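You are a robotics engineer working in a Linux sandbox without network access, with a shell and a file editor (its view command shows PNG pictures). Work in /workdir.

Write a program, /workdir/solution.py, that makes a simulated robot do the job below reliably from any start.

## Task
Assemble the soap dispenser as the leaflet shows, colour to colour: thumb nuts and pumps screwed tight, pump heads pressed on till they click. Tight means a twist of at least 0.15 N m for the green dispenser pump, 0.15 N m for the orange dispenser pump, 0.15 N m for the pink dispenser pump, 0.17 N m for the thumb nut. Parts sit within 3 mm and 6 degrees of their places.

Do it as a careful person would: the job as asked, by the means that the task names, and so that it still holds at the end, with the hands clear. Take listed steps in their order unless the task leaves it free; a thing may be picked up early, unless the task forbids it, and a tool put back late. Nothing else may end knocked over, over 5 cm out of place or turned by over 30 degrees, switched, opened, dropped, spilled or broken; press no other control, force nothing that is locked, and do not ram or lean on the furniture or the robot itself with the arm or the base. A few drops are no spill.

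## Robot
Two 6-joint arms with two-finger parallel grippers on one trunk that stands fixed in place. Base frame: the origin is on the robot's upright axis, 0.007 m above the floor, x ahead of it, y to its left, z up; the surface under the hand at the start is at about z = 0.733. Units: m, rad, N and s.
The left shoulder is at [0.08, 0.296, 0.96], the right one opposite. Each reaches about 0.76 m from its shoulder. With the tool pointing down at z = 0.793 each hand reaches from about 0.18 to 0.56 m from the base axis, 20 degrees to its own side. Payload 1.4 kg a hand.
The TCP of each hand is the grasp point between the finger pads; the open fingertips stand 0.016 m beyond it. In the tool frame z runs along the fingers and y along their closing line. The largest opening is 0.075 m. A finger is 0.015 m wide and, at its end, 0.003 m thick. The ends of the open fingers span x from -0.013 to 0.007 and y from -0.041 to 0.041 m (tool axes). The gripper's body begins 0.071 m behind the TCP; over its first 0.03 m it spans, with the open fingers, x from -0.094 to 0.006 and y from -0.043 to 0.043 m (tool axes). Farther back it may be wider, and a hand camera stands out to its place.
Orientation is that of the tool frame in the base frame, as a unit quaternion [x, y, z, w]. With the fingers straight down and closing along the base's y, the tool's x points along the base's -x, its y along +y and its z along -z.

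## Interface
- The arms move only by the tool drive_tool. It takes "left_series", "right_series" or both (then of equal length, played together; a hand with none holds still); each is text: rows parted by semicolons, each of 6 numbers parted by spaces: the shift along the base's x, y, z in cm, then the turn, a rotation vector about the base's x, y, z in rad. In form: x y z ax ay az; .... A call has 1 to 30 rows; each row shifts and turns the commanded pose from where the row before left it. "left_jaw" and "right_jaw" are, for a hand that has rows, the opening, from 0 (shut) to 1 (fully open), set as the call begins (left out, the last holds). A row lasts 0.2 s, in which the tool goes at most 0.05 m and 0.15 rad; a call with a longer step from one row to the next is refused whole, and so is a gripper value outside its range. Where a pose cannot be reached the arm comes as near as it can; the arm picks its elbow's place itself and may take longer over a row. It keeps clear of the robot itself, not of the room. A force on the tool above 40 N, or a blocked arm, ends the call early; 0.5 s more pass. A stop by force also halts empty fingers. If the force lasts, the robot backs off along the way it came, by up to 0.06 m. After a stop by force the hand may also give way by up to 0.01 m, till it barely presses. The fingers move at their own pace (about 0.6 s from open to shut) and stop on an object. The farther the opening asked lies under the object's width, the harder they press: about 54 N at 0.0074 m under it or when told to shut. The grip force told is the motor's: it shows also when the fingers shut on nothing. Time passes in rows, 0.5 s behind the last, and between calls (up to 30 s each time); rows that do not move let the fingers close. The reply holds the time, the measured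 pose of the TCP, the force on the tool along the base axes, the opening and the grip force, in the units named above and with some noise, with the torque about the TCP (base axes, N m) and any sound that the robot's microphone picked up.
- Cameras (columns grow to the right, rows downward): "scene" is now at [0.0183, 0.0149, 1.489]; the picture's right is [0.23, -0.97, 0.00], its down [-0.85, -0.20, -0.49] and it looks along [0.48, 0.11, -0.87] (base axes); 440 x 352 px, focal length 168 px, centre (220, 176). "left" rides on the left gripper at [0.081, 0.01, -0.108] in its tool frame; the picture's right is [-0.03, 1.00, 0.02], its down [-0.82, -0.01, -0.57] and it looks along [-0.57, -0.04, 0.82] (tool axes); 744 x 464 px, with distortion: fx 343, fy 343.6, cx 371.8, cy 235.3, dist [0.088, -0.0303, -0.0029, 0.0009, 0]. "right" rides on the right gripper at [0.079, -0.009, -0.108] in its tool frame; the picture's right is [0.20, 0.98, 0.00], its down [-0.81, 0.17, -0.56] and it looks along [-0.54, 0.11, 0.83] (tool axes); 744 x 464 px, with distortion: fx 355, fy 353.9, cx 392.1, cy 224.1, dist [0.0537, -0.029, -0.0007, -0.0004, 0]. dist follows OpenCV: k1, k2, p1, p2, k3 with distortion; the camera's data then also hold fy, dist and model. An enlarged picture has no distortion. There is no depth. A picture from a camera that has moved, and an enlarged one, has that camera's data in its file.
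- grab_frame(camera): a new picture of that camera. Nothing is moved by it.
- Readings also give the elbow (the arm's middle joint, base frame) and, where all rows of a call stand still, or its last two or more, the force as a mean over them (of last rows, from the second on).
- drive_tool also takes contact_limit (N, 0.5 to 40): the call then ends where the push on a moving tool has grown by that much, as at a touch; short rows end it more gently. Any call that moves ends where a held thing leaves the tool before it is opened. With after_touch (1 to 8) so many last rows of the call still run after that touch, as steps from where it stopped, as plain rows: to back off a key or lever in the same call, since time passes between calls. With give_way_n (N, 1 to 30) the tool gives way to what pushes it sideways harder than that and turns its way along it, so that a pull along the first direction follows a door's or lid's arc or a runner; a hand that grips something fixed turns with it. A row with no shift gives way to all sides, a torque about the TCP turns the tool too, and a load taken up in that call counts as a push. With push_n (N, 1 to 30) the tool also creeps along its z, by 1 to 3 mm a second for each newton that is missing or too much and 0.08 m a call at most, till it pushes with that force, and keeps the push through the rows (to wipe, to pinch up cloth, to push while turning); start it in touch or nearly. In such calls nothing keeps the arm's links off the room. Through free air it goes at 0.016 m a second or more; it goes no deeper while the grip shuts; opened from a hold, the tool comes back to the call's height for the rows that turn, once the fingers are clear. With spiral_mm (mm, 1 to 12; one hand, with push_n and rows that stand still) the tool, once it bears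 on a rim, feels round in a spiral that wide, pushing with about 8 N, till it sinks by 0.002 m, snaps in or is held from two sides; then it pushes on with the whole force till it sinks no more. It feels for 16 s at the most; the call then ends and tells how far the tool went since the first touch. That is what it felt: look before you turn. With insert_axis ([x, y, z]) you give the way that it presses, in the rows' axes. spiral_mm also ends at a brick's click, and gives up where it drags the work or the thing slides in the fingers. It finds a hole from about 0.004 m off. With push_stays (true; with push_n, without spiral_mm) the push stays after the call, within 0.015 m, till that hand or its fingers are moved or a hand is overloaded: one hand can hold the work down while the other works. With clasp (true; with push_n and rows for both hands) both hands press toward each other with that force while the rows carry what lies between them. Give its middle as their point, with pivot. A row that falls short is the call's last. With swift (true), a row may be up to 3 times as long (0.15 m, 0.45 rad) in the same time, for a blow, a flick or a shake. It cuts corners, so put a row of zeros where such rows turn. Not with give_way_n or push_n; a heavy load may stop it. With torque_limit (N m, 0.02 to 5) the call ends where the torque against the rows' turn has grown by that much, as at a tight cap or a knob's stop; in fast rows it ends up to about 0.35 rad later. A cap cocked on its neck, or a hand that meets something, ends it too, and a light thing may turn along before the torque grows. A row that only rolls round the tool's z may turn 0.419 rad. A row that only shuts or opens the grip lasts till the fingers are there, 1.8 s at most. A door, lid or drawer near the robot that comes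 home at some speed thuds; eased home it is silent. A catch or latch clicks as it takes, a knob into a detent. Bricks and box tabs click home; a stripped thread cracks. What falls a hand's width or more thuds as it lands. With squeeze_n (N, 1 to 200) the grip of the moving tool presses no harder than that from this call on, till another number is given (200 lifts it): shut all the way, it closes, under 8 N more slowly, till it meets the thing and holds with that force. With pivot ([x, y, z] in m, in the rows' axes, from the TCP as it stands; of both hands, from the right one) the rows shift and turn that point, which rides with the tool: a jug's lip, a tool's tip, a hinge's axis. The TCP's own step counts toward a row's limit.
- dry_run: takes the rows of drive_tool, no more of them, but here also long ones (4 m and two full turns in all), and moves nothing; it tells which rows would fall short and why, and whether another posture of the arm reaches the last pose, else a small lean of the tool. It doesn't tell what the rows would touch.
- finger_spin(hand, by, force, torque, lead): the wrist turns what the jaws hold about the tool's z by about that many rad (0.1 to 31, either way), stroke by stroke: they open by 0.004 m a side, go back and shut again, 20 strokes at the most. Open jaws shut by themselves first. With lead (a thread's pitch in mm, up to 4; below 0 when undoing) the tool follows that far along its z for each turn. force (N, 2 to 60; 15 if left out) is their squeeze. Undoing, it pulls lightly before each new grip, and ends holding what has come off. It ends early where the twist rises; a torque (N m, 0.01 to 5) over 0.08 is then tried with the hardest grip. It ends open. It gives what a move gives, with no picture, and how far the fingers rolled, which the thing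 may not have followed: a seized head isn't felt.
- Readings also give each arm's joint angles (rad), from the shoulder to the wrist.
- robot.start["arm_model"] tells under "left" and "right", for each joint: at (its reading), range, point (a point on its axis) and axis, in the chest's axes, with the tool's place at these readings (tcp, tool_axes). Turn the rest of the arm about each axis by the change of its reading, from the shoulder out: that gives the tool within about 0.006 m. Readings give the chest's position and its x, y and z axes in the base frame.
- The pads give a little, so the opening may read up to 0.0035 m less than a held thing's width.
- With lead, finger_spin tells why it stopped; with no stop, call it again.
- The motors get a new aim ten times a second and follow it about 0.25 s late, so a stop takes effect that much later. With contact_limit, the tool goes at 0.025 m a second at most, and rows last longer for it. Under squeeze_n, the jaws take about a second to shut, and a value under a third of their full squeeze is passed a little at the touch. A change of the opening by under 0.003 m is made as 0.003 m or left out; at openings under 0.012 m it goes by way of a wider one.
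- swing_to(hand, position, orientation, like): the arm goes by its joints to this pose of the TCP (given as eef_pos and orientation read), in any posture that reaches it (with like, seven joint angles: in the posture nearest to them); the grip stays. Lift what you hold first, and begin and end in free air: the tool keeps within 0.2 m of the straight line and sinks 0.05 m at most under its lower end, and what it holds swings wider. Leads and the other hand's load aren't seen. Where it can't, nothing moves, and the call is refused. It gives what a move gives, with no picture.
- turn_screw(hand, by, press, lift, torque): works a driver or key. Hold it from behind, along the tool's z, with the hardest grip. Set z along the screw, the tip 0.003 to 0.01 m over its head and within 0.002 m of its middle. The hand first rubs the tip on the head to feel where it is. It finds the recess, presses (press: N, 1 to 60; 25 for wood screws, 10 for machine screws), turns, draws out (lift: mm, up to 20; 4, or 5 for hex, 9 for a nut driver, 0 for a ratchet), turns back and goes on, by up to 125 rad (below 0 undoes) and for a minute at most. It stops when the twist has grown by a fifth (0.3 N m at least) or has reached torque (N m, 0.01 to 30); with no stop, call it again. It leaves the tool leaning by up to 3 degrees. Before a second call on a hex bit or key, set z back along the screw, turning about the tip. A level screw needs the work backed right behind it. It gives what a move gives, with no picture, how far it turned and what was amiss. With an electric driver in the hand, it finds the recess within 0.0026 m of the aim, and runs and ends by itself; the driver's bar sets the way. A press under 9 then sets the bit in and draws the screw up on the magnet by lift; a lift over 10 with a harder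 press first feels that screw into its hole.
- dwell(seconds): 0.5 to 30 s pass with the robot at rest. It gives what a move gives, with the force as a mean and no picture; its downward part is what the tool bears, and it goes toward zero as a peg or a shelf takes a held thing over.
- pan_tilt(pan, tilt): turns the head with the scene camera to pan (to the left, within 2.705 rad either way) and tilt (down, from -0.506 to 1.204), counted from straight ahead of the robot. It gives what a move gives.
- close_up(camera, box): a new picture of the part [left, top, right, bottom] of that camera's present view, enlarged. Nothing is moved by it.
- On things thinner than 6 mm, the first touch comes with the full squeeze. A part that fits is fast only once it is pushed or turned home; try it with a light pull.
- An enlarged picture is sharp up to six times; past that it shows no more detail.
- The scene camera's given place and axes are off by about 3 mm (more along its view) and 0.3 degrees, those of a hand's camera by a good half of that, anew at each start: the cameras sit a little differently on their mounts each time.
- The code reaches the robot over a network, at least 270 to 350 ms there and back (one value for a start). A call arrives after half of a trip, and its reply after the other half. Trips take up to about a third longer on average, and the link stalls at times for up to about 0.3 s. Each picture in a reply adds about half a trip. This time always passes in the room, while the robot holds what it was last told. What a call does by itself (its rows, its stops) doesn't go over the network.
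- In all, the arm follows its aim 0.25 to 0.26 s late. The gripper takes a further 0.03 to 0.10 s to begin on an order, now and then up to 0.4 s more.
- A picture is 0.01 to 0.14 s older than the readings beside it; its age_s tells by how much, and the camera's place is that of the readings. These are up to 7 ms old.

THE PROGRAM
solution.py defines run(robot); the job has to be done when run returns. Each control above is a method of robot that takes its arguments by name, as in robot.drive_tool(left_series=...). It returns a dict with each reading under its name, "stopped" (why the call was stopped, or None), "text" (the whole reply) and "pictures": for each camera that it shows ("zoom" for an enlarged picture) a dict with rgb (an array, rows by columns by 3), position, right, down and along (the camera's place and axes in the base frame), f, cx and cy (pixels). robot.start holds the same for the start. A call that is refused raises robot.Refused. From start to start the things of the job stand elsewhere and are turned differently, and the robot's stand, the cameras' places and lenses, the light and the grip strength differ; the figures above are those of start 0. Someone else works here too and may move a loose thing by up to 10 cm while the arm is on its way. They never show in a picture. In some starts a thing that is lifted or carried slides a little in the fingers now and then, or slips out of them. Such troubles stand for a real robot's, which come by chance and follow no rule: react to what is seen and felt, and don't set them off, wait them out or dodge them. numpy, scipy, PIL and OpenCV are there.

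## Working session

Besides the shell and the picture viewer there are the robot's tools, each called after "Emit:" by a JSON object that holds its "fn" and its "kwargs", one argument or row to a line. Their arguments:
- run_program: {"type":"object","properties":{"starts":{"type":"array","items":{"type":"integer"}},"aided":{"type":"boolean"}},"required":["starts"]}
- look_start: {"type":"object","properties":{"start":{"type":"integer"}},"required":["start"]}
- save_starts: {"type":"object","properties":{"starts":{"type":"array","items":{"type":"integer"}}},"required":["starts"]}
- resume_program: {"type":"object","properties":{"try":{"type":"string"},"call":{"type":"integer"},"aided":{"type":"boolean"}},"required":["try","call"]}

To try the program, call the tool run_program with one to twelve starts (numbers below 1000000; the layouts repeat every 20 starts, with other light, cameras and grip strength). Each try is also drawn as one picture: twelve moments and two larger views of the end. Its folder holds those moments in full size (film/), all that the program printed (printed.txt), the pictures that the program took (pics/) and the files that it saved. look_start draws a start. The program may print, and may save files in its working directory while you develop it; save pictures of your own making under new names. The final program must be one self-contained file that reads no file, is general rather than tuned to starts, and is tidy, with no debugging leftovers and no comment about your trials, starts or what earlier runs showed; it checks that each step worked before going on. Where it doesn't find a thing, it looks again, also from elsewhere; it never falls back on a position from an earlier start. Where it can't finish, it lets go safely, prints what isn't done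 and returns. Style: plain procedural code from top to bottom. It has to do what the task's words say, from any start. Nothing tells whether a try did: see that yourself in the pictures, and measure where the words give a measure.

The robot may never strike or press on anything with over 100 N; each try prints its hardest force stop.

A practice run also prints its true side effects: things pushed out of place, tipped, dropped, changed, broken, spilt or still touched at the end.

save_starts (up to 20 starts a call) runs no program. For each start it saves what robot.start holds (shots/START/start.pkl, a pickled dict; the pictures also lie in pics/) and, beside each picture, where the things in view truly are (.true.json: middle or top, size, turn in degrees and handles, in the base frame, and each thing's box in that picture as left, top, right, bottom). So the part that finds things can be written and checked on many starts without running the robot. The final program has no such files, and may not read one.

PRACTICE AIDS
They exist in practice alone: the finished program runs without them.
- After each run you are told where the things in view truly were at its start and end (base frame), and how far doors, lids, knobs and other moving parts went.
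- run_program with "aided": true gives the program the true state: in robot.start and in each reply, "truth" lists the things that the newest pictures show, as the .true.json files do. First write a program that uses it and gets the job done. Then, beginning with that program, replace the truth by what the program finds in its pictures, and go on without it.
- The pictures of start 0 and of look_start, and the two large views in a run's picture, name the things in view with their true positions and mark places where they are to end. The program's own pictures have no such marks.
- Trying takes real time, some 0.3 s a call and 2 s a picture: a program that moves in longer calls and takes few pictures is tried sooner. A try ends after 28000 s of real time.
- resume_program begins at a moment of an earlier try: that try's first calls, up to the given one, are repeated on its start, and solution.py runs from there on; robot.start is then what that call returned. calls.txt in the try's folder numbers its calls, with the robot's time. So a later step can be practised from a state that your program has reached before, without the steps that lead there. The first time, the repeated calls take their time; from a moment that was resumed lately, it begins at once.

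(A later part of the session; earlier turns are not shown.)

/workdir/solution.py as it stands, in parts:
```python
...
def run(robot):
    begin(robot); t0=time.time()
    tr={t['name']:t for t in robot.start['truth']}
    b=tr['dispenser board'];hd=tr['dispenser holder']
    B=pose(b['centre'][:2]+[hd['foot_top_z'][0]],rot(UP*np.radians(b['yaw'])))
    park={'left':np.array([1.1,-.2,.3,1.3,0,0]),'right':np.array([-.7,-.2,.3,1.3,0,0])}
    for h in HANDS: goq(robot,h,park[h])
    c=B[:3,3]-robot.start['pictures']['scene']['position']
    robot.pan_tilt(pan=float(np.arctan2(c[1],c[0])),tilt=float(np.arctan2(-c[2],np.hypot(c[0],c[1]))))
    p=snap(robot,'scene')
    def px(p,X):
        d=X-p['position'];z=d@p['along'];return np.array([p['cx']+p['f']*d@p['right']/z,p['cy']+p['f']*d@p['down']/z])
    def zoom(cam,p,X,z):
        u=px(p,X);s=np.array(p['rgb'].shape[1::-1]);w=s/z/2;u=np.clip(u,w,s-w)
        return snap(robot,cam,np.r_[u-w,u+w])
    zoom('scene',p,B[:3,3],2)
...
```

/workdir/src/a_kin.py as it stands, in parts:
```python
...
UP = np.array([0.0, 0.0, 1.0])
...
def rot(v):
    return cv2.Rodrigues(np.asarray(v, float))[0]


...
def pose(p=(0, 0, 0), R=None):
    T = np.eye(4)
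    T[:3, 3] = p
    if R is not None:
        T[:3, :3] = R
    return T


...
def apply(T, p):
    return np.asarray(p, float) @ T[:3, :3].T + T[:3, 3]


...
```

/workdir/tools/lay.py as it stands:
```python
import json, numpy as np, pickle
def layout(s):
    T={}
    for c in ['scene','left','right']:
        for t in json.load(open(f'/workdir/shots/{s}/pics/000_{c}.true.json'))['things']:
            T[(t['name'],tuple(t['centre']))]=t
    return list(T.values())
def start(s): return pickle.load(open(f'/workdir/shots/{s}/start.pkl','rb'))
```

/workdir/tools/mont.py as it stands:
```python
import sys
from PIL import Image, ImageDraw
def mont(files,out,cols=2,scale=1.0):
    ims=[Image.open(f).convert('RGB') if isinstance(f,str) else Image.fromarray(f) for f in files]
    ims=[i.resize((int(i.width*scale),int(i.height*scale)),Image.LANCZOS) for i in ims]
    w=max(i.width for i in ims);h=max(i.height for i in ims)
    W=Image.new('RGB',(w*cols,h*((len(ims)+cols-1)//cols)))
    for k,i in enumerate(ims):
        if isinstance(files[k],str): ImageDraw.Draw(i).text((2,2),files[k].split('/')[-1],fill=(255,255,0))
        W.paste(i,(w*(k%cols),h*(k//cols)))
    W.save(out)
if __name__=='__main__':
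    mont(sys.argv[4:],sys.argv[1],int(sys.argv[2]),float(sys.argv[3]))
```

Emit:
{"fn": "run_program", "kwargs": {
  "starts": [0,2,18,14],
  "aided": true
}}

```text
start 0: the program ran to its end; ended at 123 s after 87 calls; force stops 0; side effects: none; picture: runs/006_start0/film.png
truly, at the start (base frame, m): green dispenser bottle middle [0.414, 0.239, 0.797], turned -46.0 degrees; orange dispenser bottle middle [0.27, 0.321, 0.797], turned 109.0 degrees; pink dispenser bottle middle [0.209, 0.133, 0.797], turned 55.0 degrees; lock bar middle [0.383, 0.05, 0.763], turned 139.0 degrees; green dispenser pump middle [0.578, -0.067, 0.797], turned 50.0 degrees; green pump head middle [0.52, 0.16, 0.757], turned 173.0 degrees; orange dispenser pump middle [0.632, -0.006, 0.797], turned -49.0 degrees; orange pump head middle [0.217, 0.064, 0.757], turned -154.0 degrees; pink dispenser pump middle [0.524, -0.128, 0.797], turned 37.0 degrees; pink pump head middle [0.362, -0.085, 0.757], turned -27.0 degrees; thumb nut middle [0.236, 0.203, 0.755], turned -117.0 degrees; thumb nut middle [0.426, -0.108, 0.755], turned -128.0 degrees; dispenser holder middle [0.447, 0.123, 0.798], turned -41.0 degrees; dispenser leaflet middle [0.565, 0.351, 0.866], turned -44.0 degrees; dispenser board middle [0.41, 0.081, 0.767], turned -41.0 degrees; yellow t-shirt middle [0.229, 0.533, 0.761], its own corners (two of the hem, then the upper outer ends) [[0.174, 0.497, 0.735], [0.258, 0.461, 0.735], [0.299, 0.466, 0.734], [0.138, 0.554, 0.734]], the middle of its top edge [0.311, 0.594, 0.735], 20% lying open
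truly, at the end (base frame, m): green dispenser bottle middle [0.414, 0.239, 0.797], turned -46.0 degrees; orange dispenser bottle middle [0.27, 0.321, 0.797], turned 109.0 degrees; pink dispenser bottle middle [0.209, 0.133, 0.797], turned 55.0 degrees; lock bar middle [0.383, 0.05, 0.763], turned 139.0 degrees; green dispenser pump middle [0.578, -0.067, 0.797], turned 50.0 degrees; green pump head middle [0.52, 0.16, 0.757], turned 173.0 degrees; orange dispenser pump middle [0.632, -0.006, 0.797], turned -49.0 degrees; orange pump head middle [0.217, 0.064, 0.757], turned -154.0 degrees; pink dispenser pump middle [0.524, -0.128, 0.797], turned 37.0 degrees; pink pump head middle [0.362, -0.085, 0.757], turned -27.0 degrees; thumb nut middle [0.426, -0.108, 0.755], turned -128.0 degrees; yellow t-shirt middle [0.229, 0.533, 0.761], its own corners (two of the hem, then the upper outer ends) [[0.174, 0.497, 0.735], [0.258, 0.461, 0.735], [0.299, 0.466, 0.734], [0.138, 0.554, 0.734]], the middle of its top edge [0.311, 0.594, 0.735], 20% lying open; key of locker twenty-six middle [-0.017, 0.628, 0.775], turned -47.0 degrees; third right guest lockers door middle [-0.066, 0.72, 0.702], turned to 0.0 degrees (shut 0.0, open 105.0)
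truly, parts that move: lock of locker twenty-six turns from 0 (shut) to 90 (open) degrees: 70.8 at the start, 70.8 to 70.8 on the way, 70.8 at the end; third right guest lockers door turns from 0 (shut) to 105 (open) degrees: 0 at the start, 0 to 0 on the way, 0 at the end
scene 9.363274574279785
done 88.80553936958313

start 2: the program ran to its end; ended at 122 s after 87 calls; force stops 0; side effects: none; picture: runs/006_start2/film.png
truly, at the start (base frame, m): green dispenser bottle middle [0.397, 0.272, 0.814], turned 87.0 degrees; orange dispenser bottle middle [0.334, 0.14, 0.814], turned 79.0 degrees; pink dispenser bottle middle [0.394, 0.181, 0.814], turned 152.0 degrees; lock bar middle [0.416, -0.041, 0.779], turned 128.0 degrees; green dispenser pump middle [0.651, -0.143, 0.813], turned -173.0 degrees; green pump head middle [0.263, 0.18, 0.773], turned -71.0 degrees; orange dispenser pump middle [0.522, -0.243, 0.813], turned -94.0 degrees; orange pump head middle [0.328, -0.014, 0.773], turned -3.0 degrees; pink dispenser pump middle [0.586, -0.193, 0.813], turned -168.0 degrees; pink pump head middle [0.302, -0.073, 0.773], turned 23.0 degrees; thumb nut middle [0.579, 0.087, 0.761], turned -51.0 degrees; thumb nut middle [0.419, -0.181, 0.771], turned 148.0 degrees; dispenser board middle [0.448, -0.016, 0.784], turned -52.0 degrees; dispenser holder middle [0.492, 0.019, 0.815], turned -52.0 degrees; yellow t-shirt middle [0.354, 0.462, 0.777], its own corners (two of the hem, then the upper outer ends) [[0.293, 0.437, 0.751], [0.37, 0.386, 0.751], [0.41, 0.383, 0.751], [0.269, 0.499, 0.751]], the middle of its top edge [0.445, 0.507, 0.751], 20% lying open; dispenser leaflet middle [0.711, 0.159, 0.882], turned -57.0 degrees
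truly, at the end (base frame, m): green dispenser bottle middle [0.397, 0.272, 0.814], turned 87.0 degrees; orange dispenser bottle middle [0.334, 0.14, 0.814], turned 79.0 degrees; pink dispenser bottle middle [0.394, 0.181, 0.814], turned 152.0 degrees; lock bar middle [0.416, -0.041, 0.779], turned 128.0 degrees; green dispenser pump middle [0.651, -0.143, 0.813], turned -173.0 degrees; green pump head middle [0.263, 0.18, 0.773], turned -71.0 degrees; orange dispenser pump middle [0.522, -0.243, 0.813], turned -94.0 degrees; orange pump head middle [0.328, -0.014, 0.773], turned -3.0 degrees; pink dispenser pump middle [0.586, -0.193, 0.813], turned -168.0 degrees; pink pump head middle [0.302, -0.073, 0.773], turned 23.0 degrees; thumb nut middle [0.579, 0.087, 0.761], turned -51.0 degrees; thumb nut middle [0.419, -0.181, 0.771], turned 148.0 degrees; yellow t-shirt middle [0.354, 0.462, 0.777], its own corners (two of the hem, then the upper outer ends) [[0.293, 0.437, 0.751], [0.37, 0.386, 0.751], [0.41, 0.383, 0.751], [0.269, 0.499, 0.751]], the middle of its top edge [0.445, 0.507, 0.751], 20% lying open; third right guest lockers door middle [0.099, 0.7, 0.718], turned to 0.0 degrees (shut 0.0, open 105.0)
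truly, parts that move: lock of locker twenty-six turns from 0 (shut) to 90 (open) degrees: 16.9 at the start, 16.9 to 16.9 on the way, 16.9 at the end; third right guest lockers door turns from 0 (shut) to 105 (open) degrees: 0 at the start, 0 to 0 on the way, 0 at the end
stopped in row 12 (left hand): the arm was blocked (forearm on something outside); the commanded pose is now the measured one []
scene 9.583114385604858
done 96.70265221595764

start 18: the program ran to its end; ended at 110 s after 87 calls; force stops 0; side effects: none; picture: runs/006_start18/film.png
truly, at the start (base frame, m): green dispenser bottle middle [0.482, 0.133, 0.791], turned -90.0 degrees; orange dispenser bottle middle [0.676, -0.082, 0.791], turned 36.0 degrees; pink dispenser bottle middle [0.298, 0.023, 0.791], turned 101.0 degrees; lock bar middle [0.498, -0.113, 0.759], turned 128.0 degrees; green dispenser pump middle [0.577, -0.284, 0.79], turned -71.0 degrees; green pump head middle [0.357, 0.188, 0.742], turned 28.0 degrees; orange dispenser pump middle [0.653, -0.25, 0.79], turned -52.0 degrees; orange pump head middle [0.342, -0.114, 0.74], turned -71.0 degrees; pink dispenser pump middle [0.711, -0.204, 0.79], turned -52.0 degrees; pink pump head middle [0.312, -0.075, 0.742], turned 26.0 degrees; thumb nut middle [0.393, -0.085, 0.752], turned 168.0 degrees; thumb nut middle [0.591, -0.361, 0.752], turned 145.0 degrees; dispenser board middle [0.527, -0.09, 0.763], turned -52.0 degrees; yellow t-shirt middle [0.429, 0.387, 0.76], its own corners (two of the hem, then the upper outer ends) [[0.369, 0.362, 0.734], [0.445, 0.311, 0.734], [0.486, 0.309, 0.733], [0.344, 0.424, 0.733]], the middle of its top edge [0.52, 0.432, 0.734], 20% lying open; dispenser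 holder middle [0.566, -0.058, 0.792], turned -52.0 degrees
truly, at the end (base frame, m): green dispenser bottle middle [0.482, 0.133, 0.791], turned -90.0 degrees; orange dispenser bottle middle [0.676, -0.082, 0.791], turned 36.0 degrees; pink dispenser bottle middle [0.298, 0.023, 0.791], turned 101.0 degrees; lock bar middle [0.498, -0.113, 0.759], turned 128.0 degrees; green dispenser pump middle [0.577, -0.284, 0.79], turned -71.0 degrees; green pump head middle [0.357, 0.188, 0.742], turned 28.0 degrees; orange dispenser pump middle [0.653, -0.25, 0.79], turned -52.0 degrees; orange pump head middle [0.342, -0.114, 0.74], turned -71.0 degrees; pink dispenser pump middle [0.711, -0.204, 0.79], turned -52.0 degrees; pink pump head middle [0.312, -0.075, 0.742], turned 26.0 degrees; thumb nut middle [0.393, -0.085, 0.752], turned 168.0 degrees; thumb nut middle [0.591, -0.361, 0.752], turned 145.0 degrees; key of locker twenty-six middle [0.204, 0.524, 0.774], turned -57.0 degrees; lock of locker twenty-six middle [0.218, 0.534, 0.774], turned to 72.3 degrees (shut 0.0, open 90.0); yellow t-shirt middle [0.429, 0.387, 0.76], its own corners (two of the hem, then the upper outer ends) [[0.369, 0.362, 0.734], [0.445, 0.311, 0.734], [0.486, 0.309, 0.733], [0.344, 0.424, 0.733]], the middle of its top edge [0.52, 0.432, 0.734], 20% lying open; third right guest lockers door middle [0.172, 0.623, 0.701], turned to 0.0 degrees (shut 0.0, open 105.0)
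truly, parts that move: third right guest lockers door turns from 0 (shut) to 105 (open) degrees: 0 at the start, 0 to 0 on the way, 0 at the end; lock of locker twenty-six turns from 0 (shut) to 90 (open) degrees: 72.3 at the start, 72.3 to 72.3 on the way, 72.3 at the end
stopped in row 15 (left hand): the arm was blocked (hand on something outside); the commanded pose is now the measured one []
scene 11.710455417633057
stopped in row 3 (left hand): the arm was blocked; the commanded pose is now the measured one []
stopped in row 2 (left hand): the arm was blocked; the commanded pose is now the measured one []
stopped in row 3 (left hand): the arm was blocked (forearm on something outside); the commanded pose is now the measured one []
stopped in row 5 (left hand): the arm was blocked (forearm on something outside); the commanded pose is now the measured one []
done 94.29315781593323

start 14: the program ran to its end; ended at 122 s after 87 calls; force stops 0; side effects: none; picture: runs/006_start14/film.png
truly, at the start (base frame, m): green dispenser bottle middle [0.426, 0.379, 0.77], turned 36.0 degrees; orange dispenser bottle middle [0.376, 0.215, 0.807], turned 23.0 degrees; pink dispenser bottle middle [0.236, 0.229, 0.807], turned -91.0 degrees; lock bar middle [0.415, 0.015, 0.775], turned 136.0 degrees; green dispenser pump middle [0.514, -0.162, 0.807], turned 154.0 degrees; green pump head middle [0.403, -0.071, 0.77], turned 135.0 degrees; orange dispenser pump middle [0.573, -0.115, 0.807], turned 71.0 degrees; orange pump head middle [0.287, 0.189, 0.77], turned -40.0 degrees; pink pump head middle [0.503, 0.218, 0.758], turned -27.0 degrees; thumb nut middle [0.596, 0.104, 0.761], turned 144.0 degrees; thumb nut middle [0.557, -0.077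, 0.768], turned 149.0 degrees; dispenser holder middle [0.486, 0.08, 0.808], turned -52.0 degrees; dispenser board middle [0.445, 0.048, 0.78], turned -52.0 degrees; yellow t-shirt middle [0.35, 0.525, 0.776], its own corners (two of the hem, then the upper outer ends) [[0.289, 0.501, 0.75], [0.366, 0.45, 0.75], [0.407, 0.447, 0.749], [0.265, 0.563, 0.749]], the middle of its top edge [0.441, 0.571, 0.75], 20% lying open; dispenser leaflet middle [0.654, 0.289, 0.881], turned -58.0 degrees
truly, at the end (base frame, m): green dispenser bottle middle [0.426, 0.379, 0.77], turned 36.0 degrees; orange dispenser bottle middle [0.376, 0.215, 0.807], turned 23.0 degrees; pink dispenser bottle middle [0.236, 0.229, 0.807], turned -91.0 degrees; lock bar middle [0.415, 0.015, 0.775], turned 136.0 degrees; green dispenser pump middle [0.514, -0.162, 0.807], turned 154.0 degrees; green pump head middle [0.403, -0.071, 0.77], turned 135.0 degrees; orange dispenser pump middle [0.573, -0.115, 0.807], turned 71.0 degrees; orange pump head middle [0.287, 0.189, 0.77], turned -40.0 degrees; pink dispenser pump middle [0.632, -0.068, 0.807], turned -129.0 degrees; pink pump head middle [0.503, 0.218, 0.758], turned -27.0 degrees; thumb nut middle [0.596, 0.104, 0.761], turned 144.0 degrees; thumb nut middle [0.557, -0.077, 0.768], turned 149.0 degrees; yellow t-shirt middle [0.35, 0.525, 0.776], its own corners (two of the hem, then the upper outer ends) [[0.289, 0.501, 0.75], [0.366, 0.45, 0.75], [0.407, 0.447, 0.749], [0.265, 0.563, 0.749]], the middle of its top edge [0.441, 0.571, 0.75], 20% lying open; third right guest lockers door middle [0.094, 0.763, 0.717], turned to 0.0 degrees (shut 0.0, open 105.0)
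truly, parts that move: third right guest lockers door turns from 0 (shut) to 105 (open) degrees: 0 at the start, 0 to 0 on the way, 0 at the end; lock of locker twenty-six turns from 0 (shut) to 90 (open) degrees: 71.8 at the start, 71.8 to 71.8 on the way, 71.8 at the end
scene 8.662670135498047
done 90.09336829185486
```

```bash
cd /workdir; ls runs
```

```text
002_start0
003_start0
005_start0
006_start0
006_start14
006_start18
006_start2
```

```bash
cd /workdir; cat > tools/ld.py <<'E'
import pickle,sys,numpy as np,cv2
sys.path.insert(0,'/workdir');sys.path.insert(0,'/workdir/tools')
from mont import mont
from lay import *
np.set_printoptions(precision=4,suppress=True,linewidth=160)
def load(r): return pickle.load(open(f'/workdir/runs/{r}/log.pkl','rb'))
E
python3 - <<E
import sys; sys.path.insert(0,'tools')
from ld import *
L,P,S=load('006_start18')
L2,P2,S=load('006_start14')
mont([P[0]['rgb'],P[1]['rgb'],P2[0]['rgb'],S['pictures']['scene']['rgb']],'pics/a.png',2,1.7)
L,P,S=load('006_start0')
mont([p['rgb'] for p in P[10:34:3]],'pics/b.png',2,1)
E
```

```text
(no output)
```

View /workdir/pics/a.png

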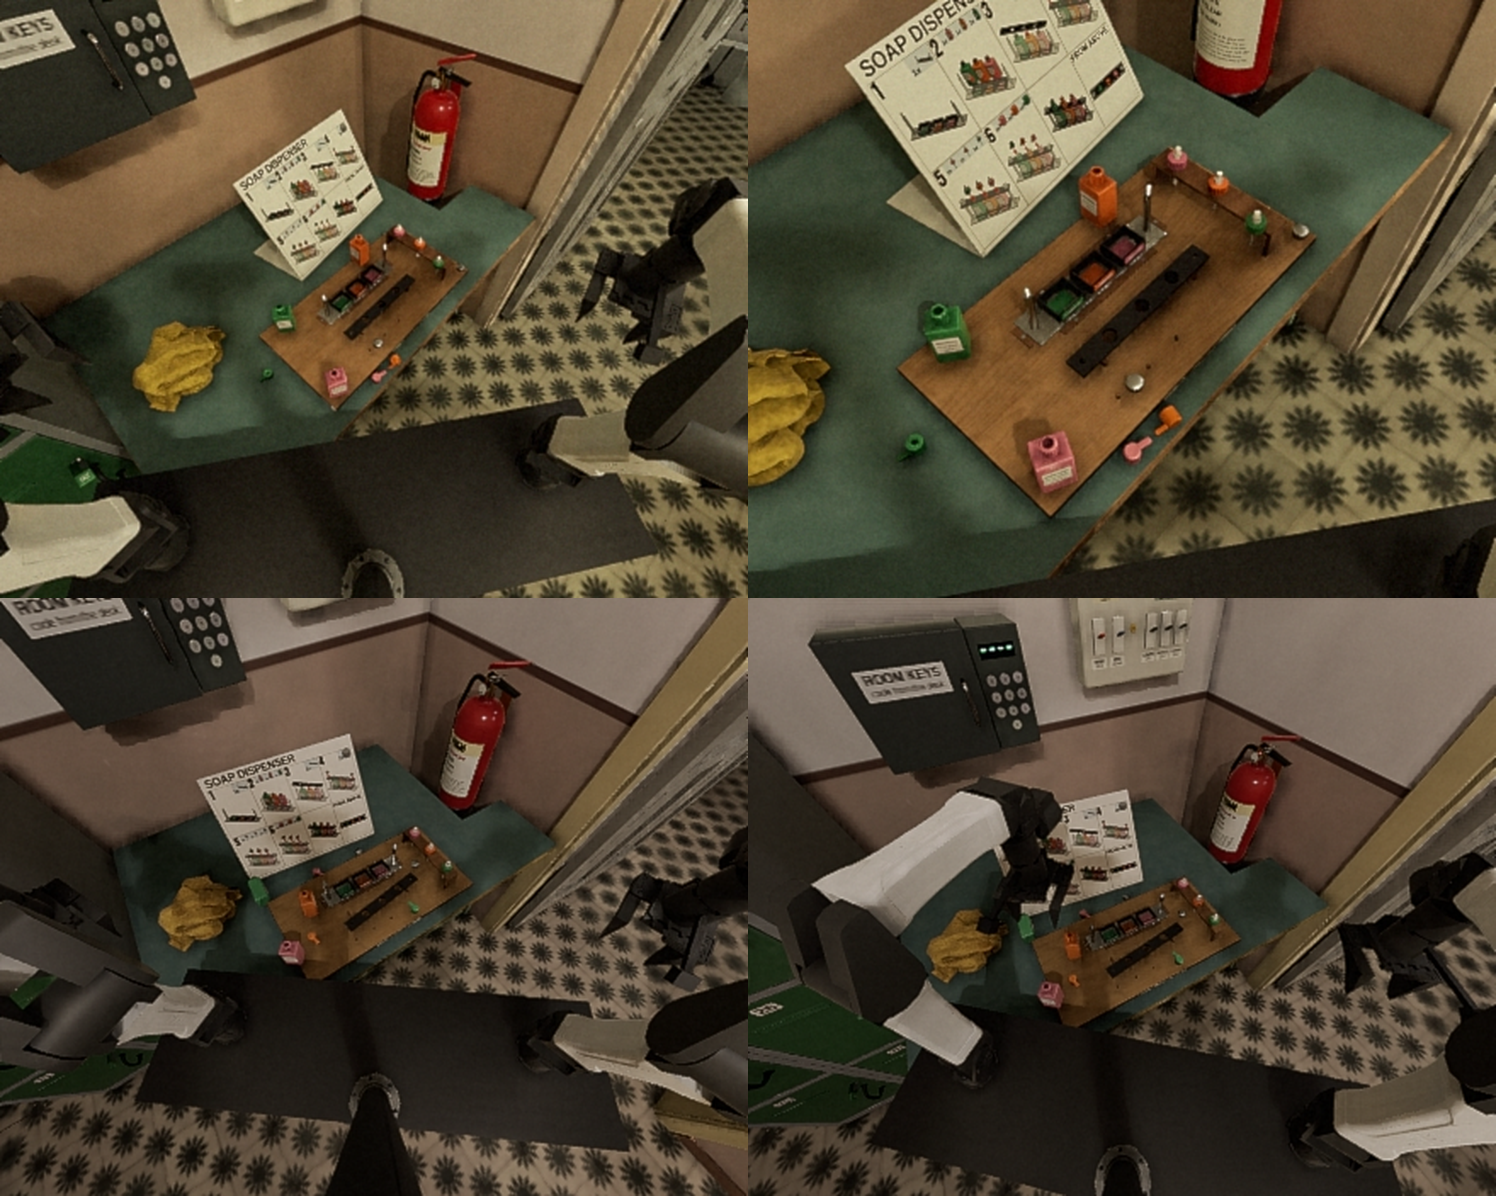

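View /workdir/pics/b.png

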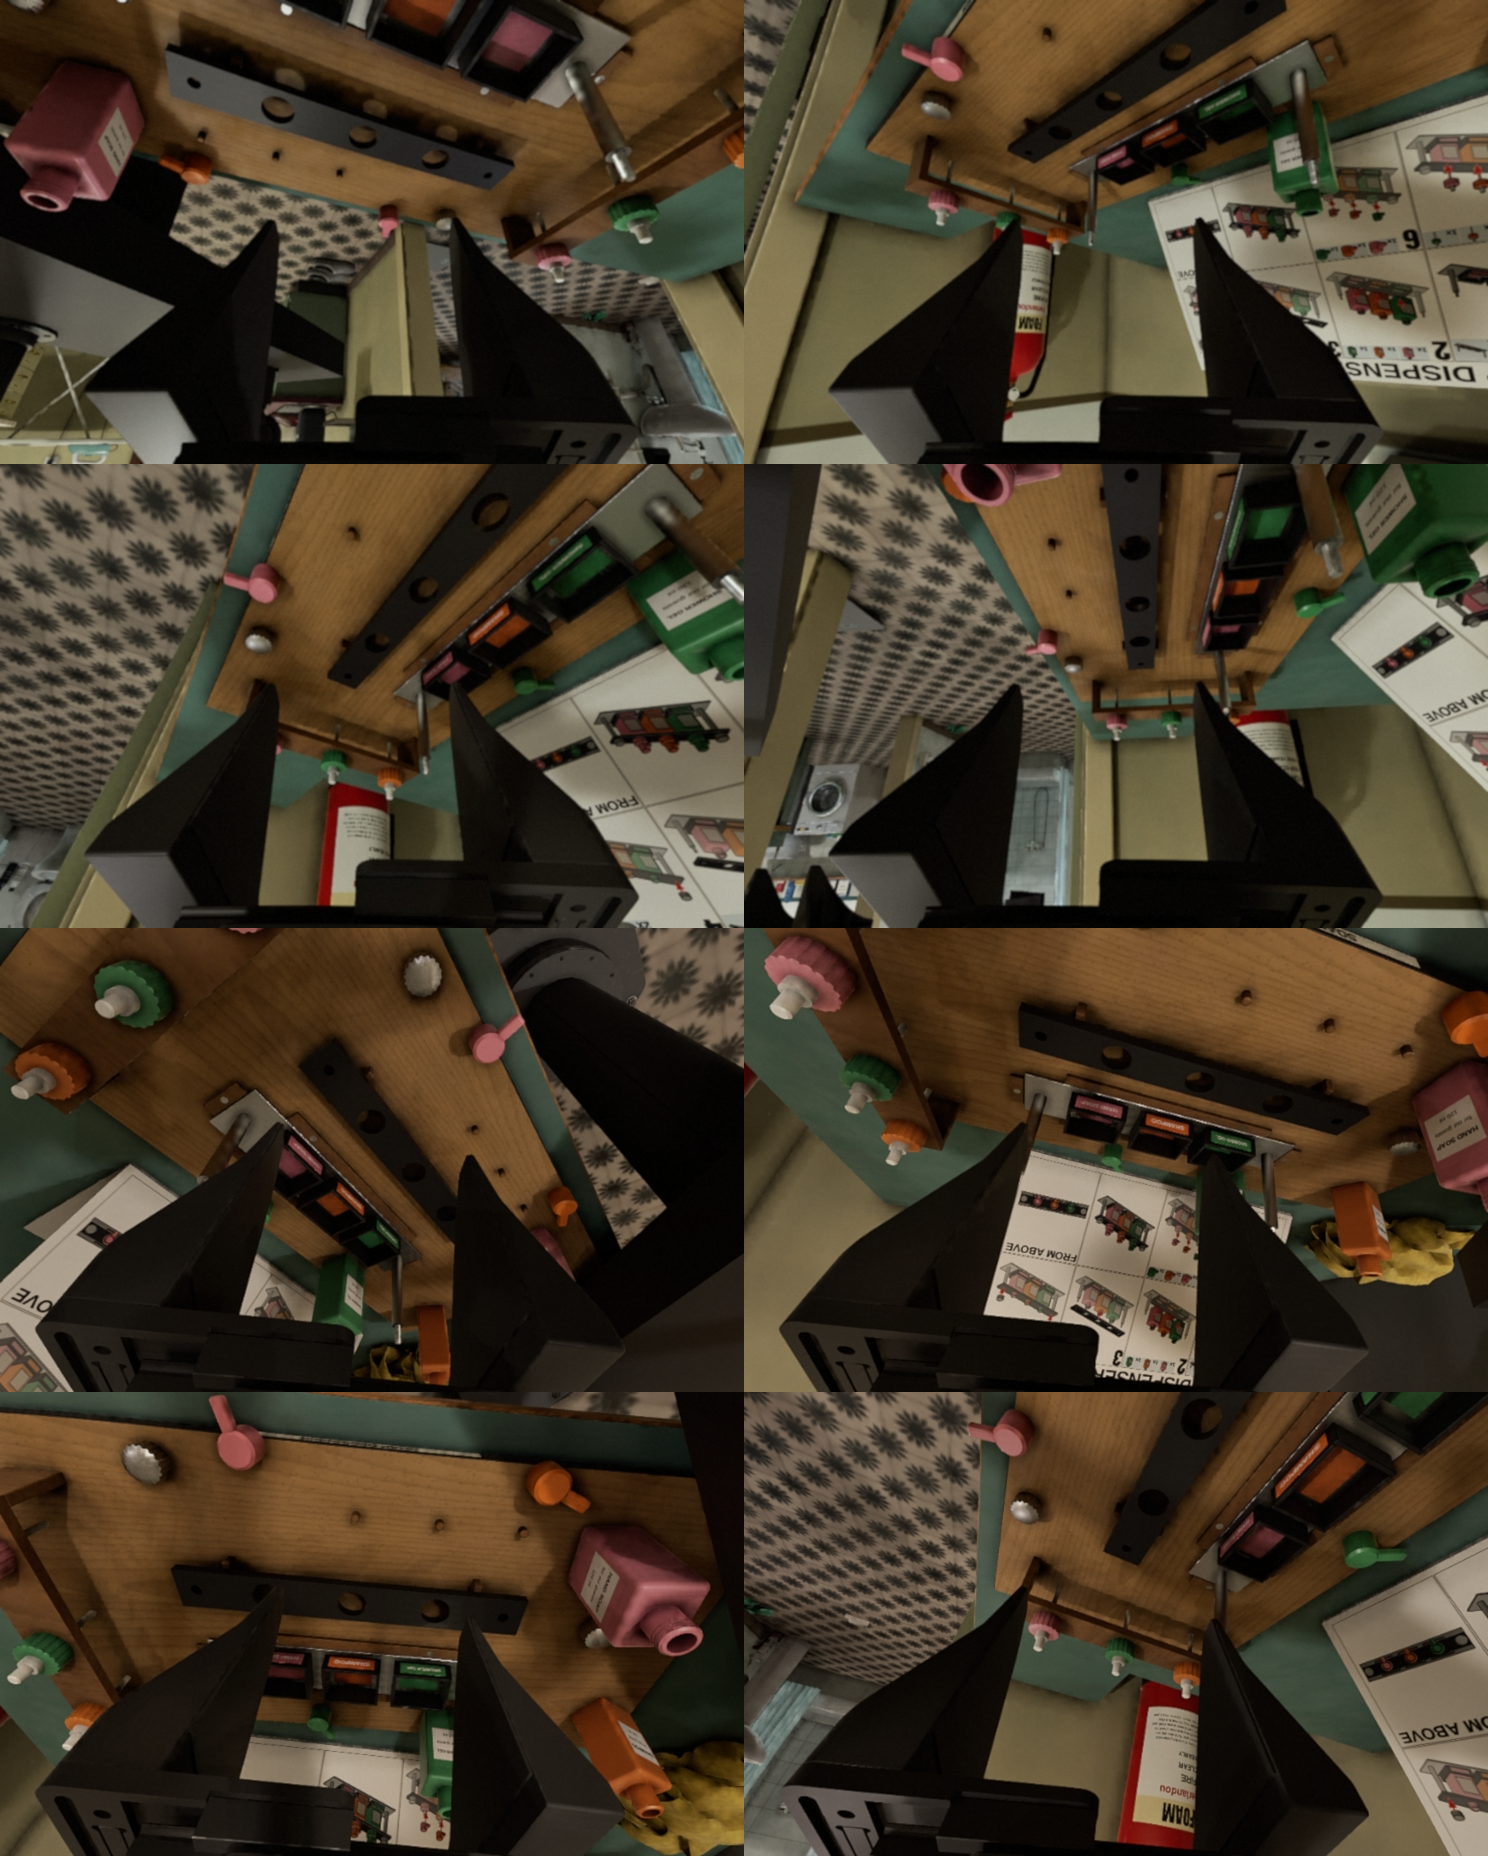

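```bash
cd /workdir
cat > tools/ortho.py <<'E'
from ld import *
sys.path.insert(0,'/workdir/src')
from a_kin import *
def trueB(s):
    tr={t['name']:t for t in layout(s%20)}
    b=tr['dispenser board'];hd=tr['dispenser holder']
    return pose(hd['centre'][:2]+[hd['foot_top_z'][0]],rot(UP*np.radians(b['yaw']))),b['size'][0]/.5585
def px(p,X):
    d=X-p['position'];z=d@p['along'];return np.stack([p['cx']+p['f']*(d@p['right'])/z,p['cy']+p['f']*(d@p['down'])/z],-1)
def ortho(P,B,k,x0,x1,y0,y1,res,z=0,grid=20):
    xs=np.arange(x0,x1,1/res);ys=np.arange(y1,y0,-1/res)
    X=np.stack(list(np.meshgrid(xs,ys))+[np.full((len(ys),len(xs)),z)],-1)*k/1000
    X=apply(B,X);out=np.zeros(X.shape,np.uint8)
    for p in P:
        u=px(p,X).astype(np.float32)-.5
        m=(u[...,0]>1)&(u[...,0]<438)&(u[...,1]>1)&(u[...,1]<350)
        out[m]=cv2.remap(p['rgb'],u[...,0],u[...,1],cv2.INTER_CUBIC)[m]
    out=(255*(out/255.)**.6).astype(np.uint8)
    for x in range(-800,800,grid):
        for y in range(-800,800,grid):
            cv2.circle(out,(int((x-x0)*res),int((y1-y)*res)),1,(0,255,255),-1)
        cv2.putText(out,str(x),(int((x-x0)*res)-10,12),0,.35,(255,255,0))
        cv2.putText(out,str(x),(0,int((y1-x)*res)+4),0,.35,(255,255,0))
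    return out
E
cd tools; python3 - <<E
from ortho import *
L,P,S=load('006_start14');B,k=trueB(14)
mont([ortho(P[:10],B,k,-300,300,-250,110,3)],'../pics/a.png',1,1)
mont([ortho(P[:2],B,1,-800,700,-400,600,.7,-12,100)],'../pics/b.png',1,1)
print({a:b for a,b in P[3].items() if a not in('rgb','truth')},P[0]['f'])
E
```

```text
{'position': array([0.0198, 0.0054, 1.4889]), 'right': array([ 0.0832, -0.9965,  0.    ]), 'down': array([-0.8675, -0.0724, -0.4921]), 'along': array([ 0.4904,  0.0409, -0.8705]), 'f': 1010.8, 'cx': 589.5, 'cy': 116.6, 'age_s': 0.049, 'cam': 'scene', 'box': array([121.8092, 156.5518, 195.1425, 215.2185])} 168.4
```

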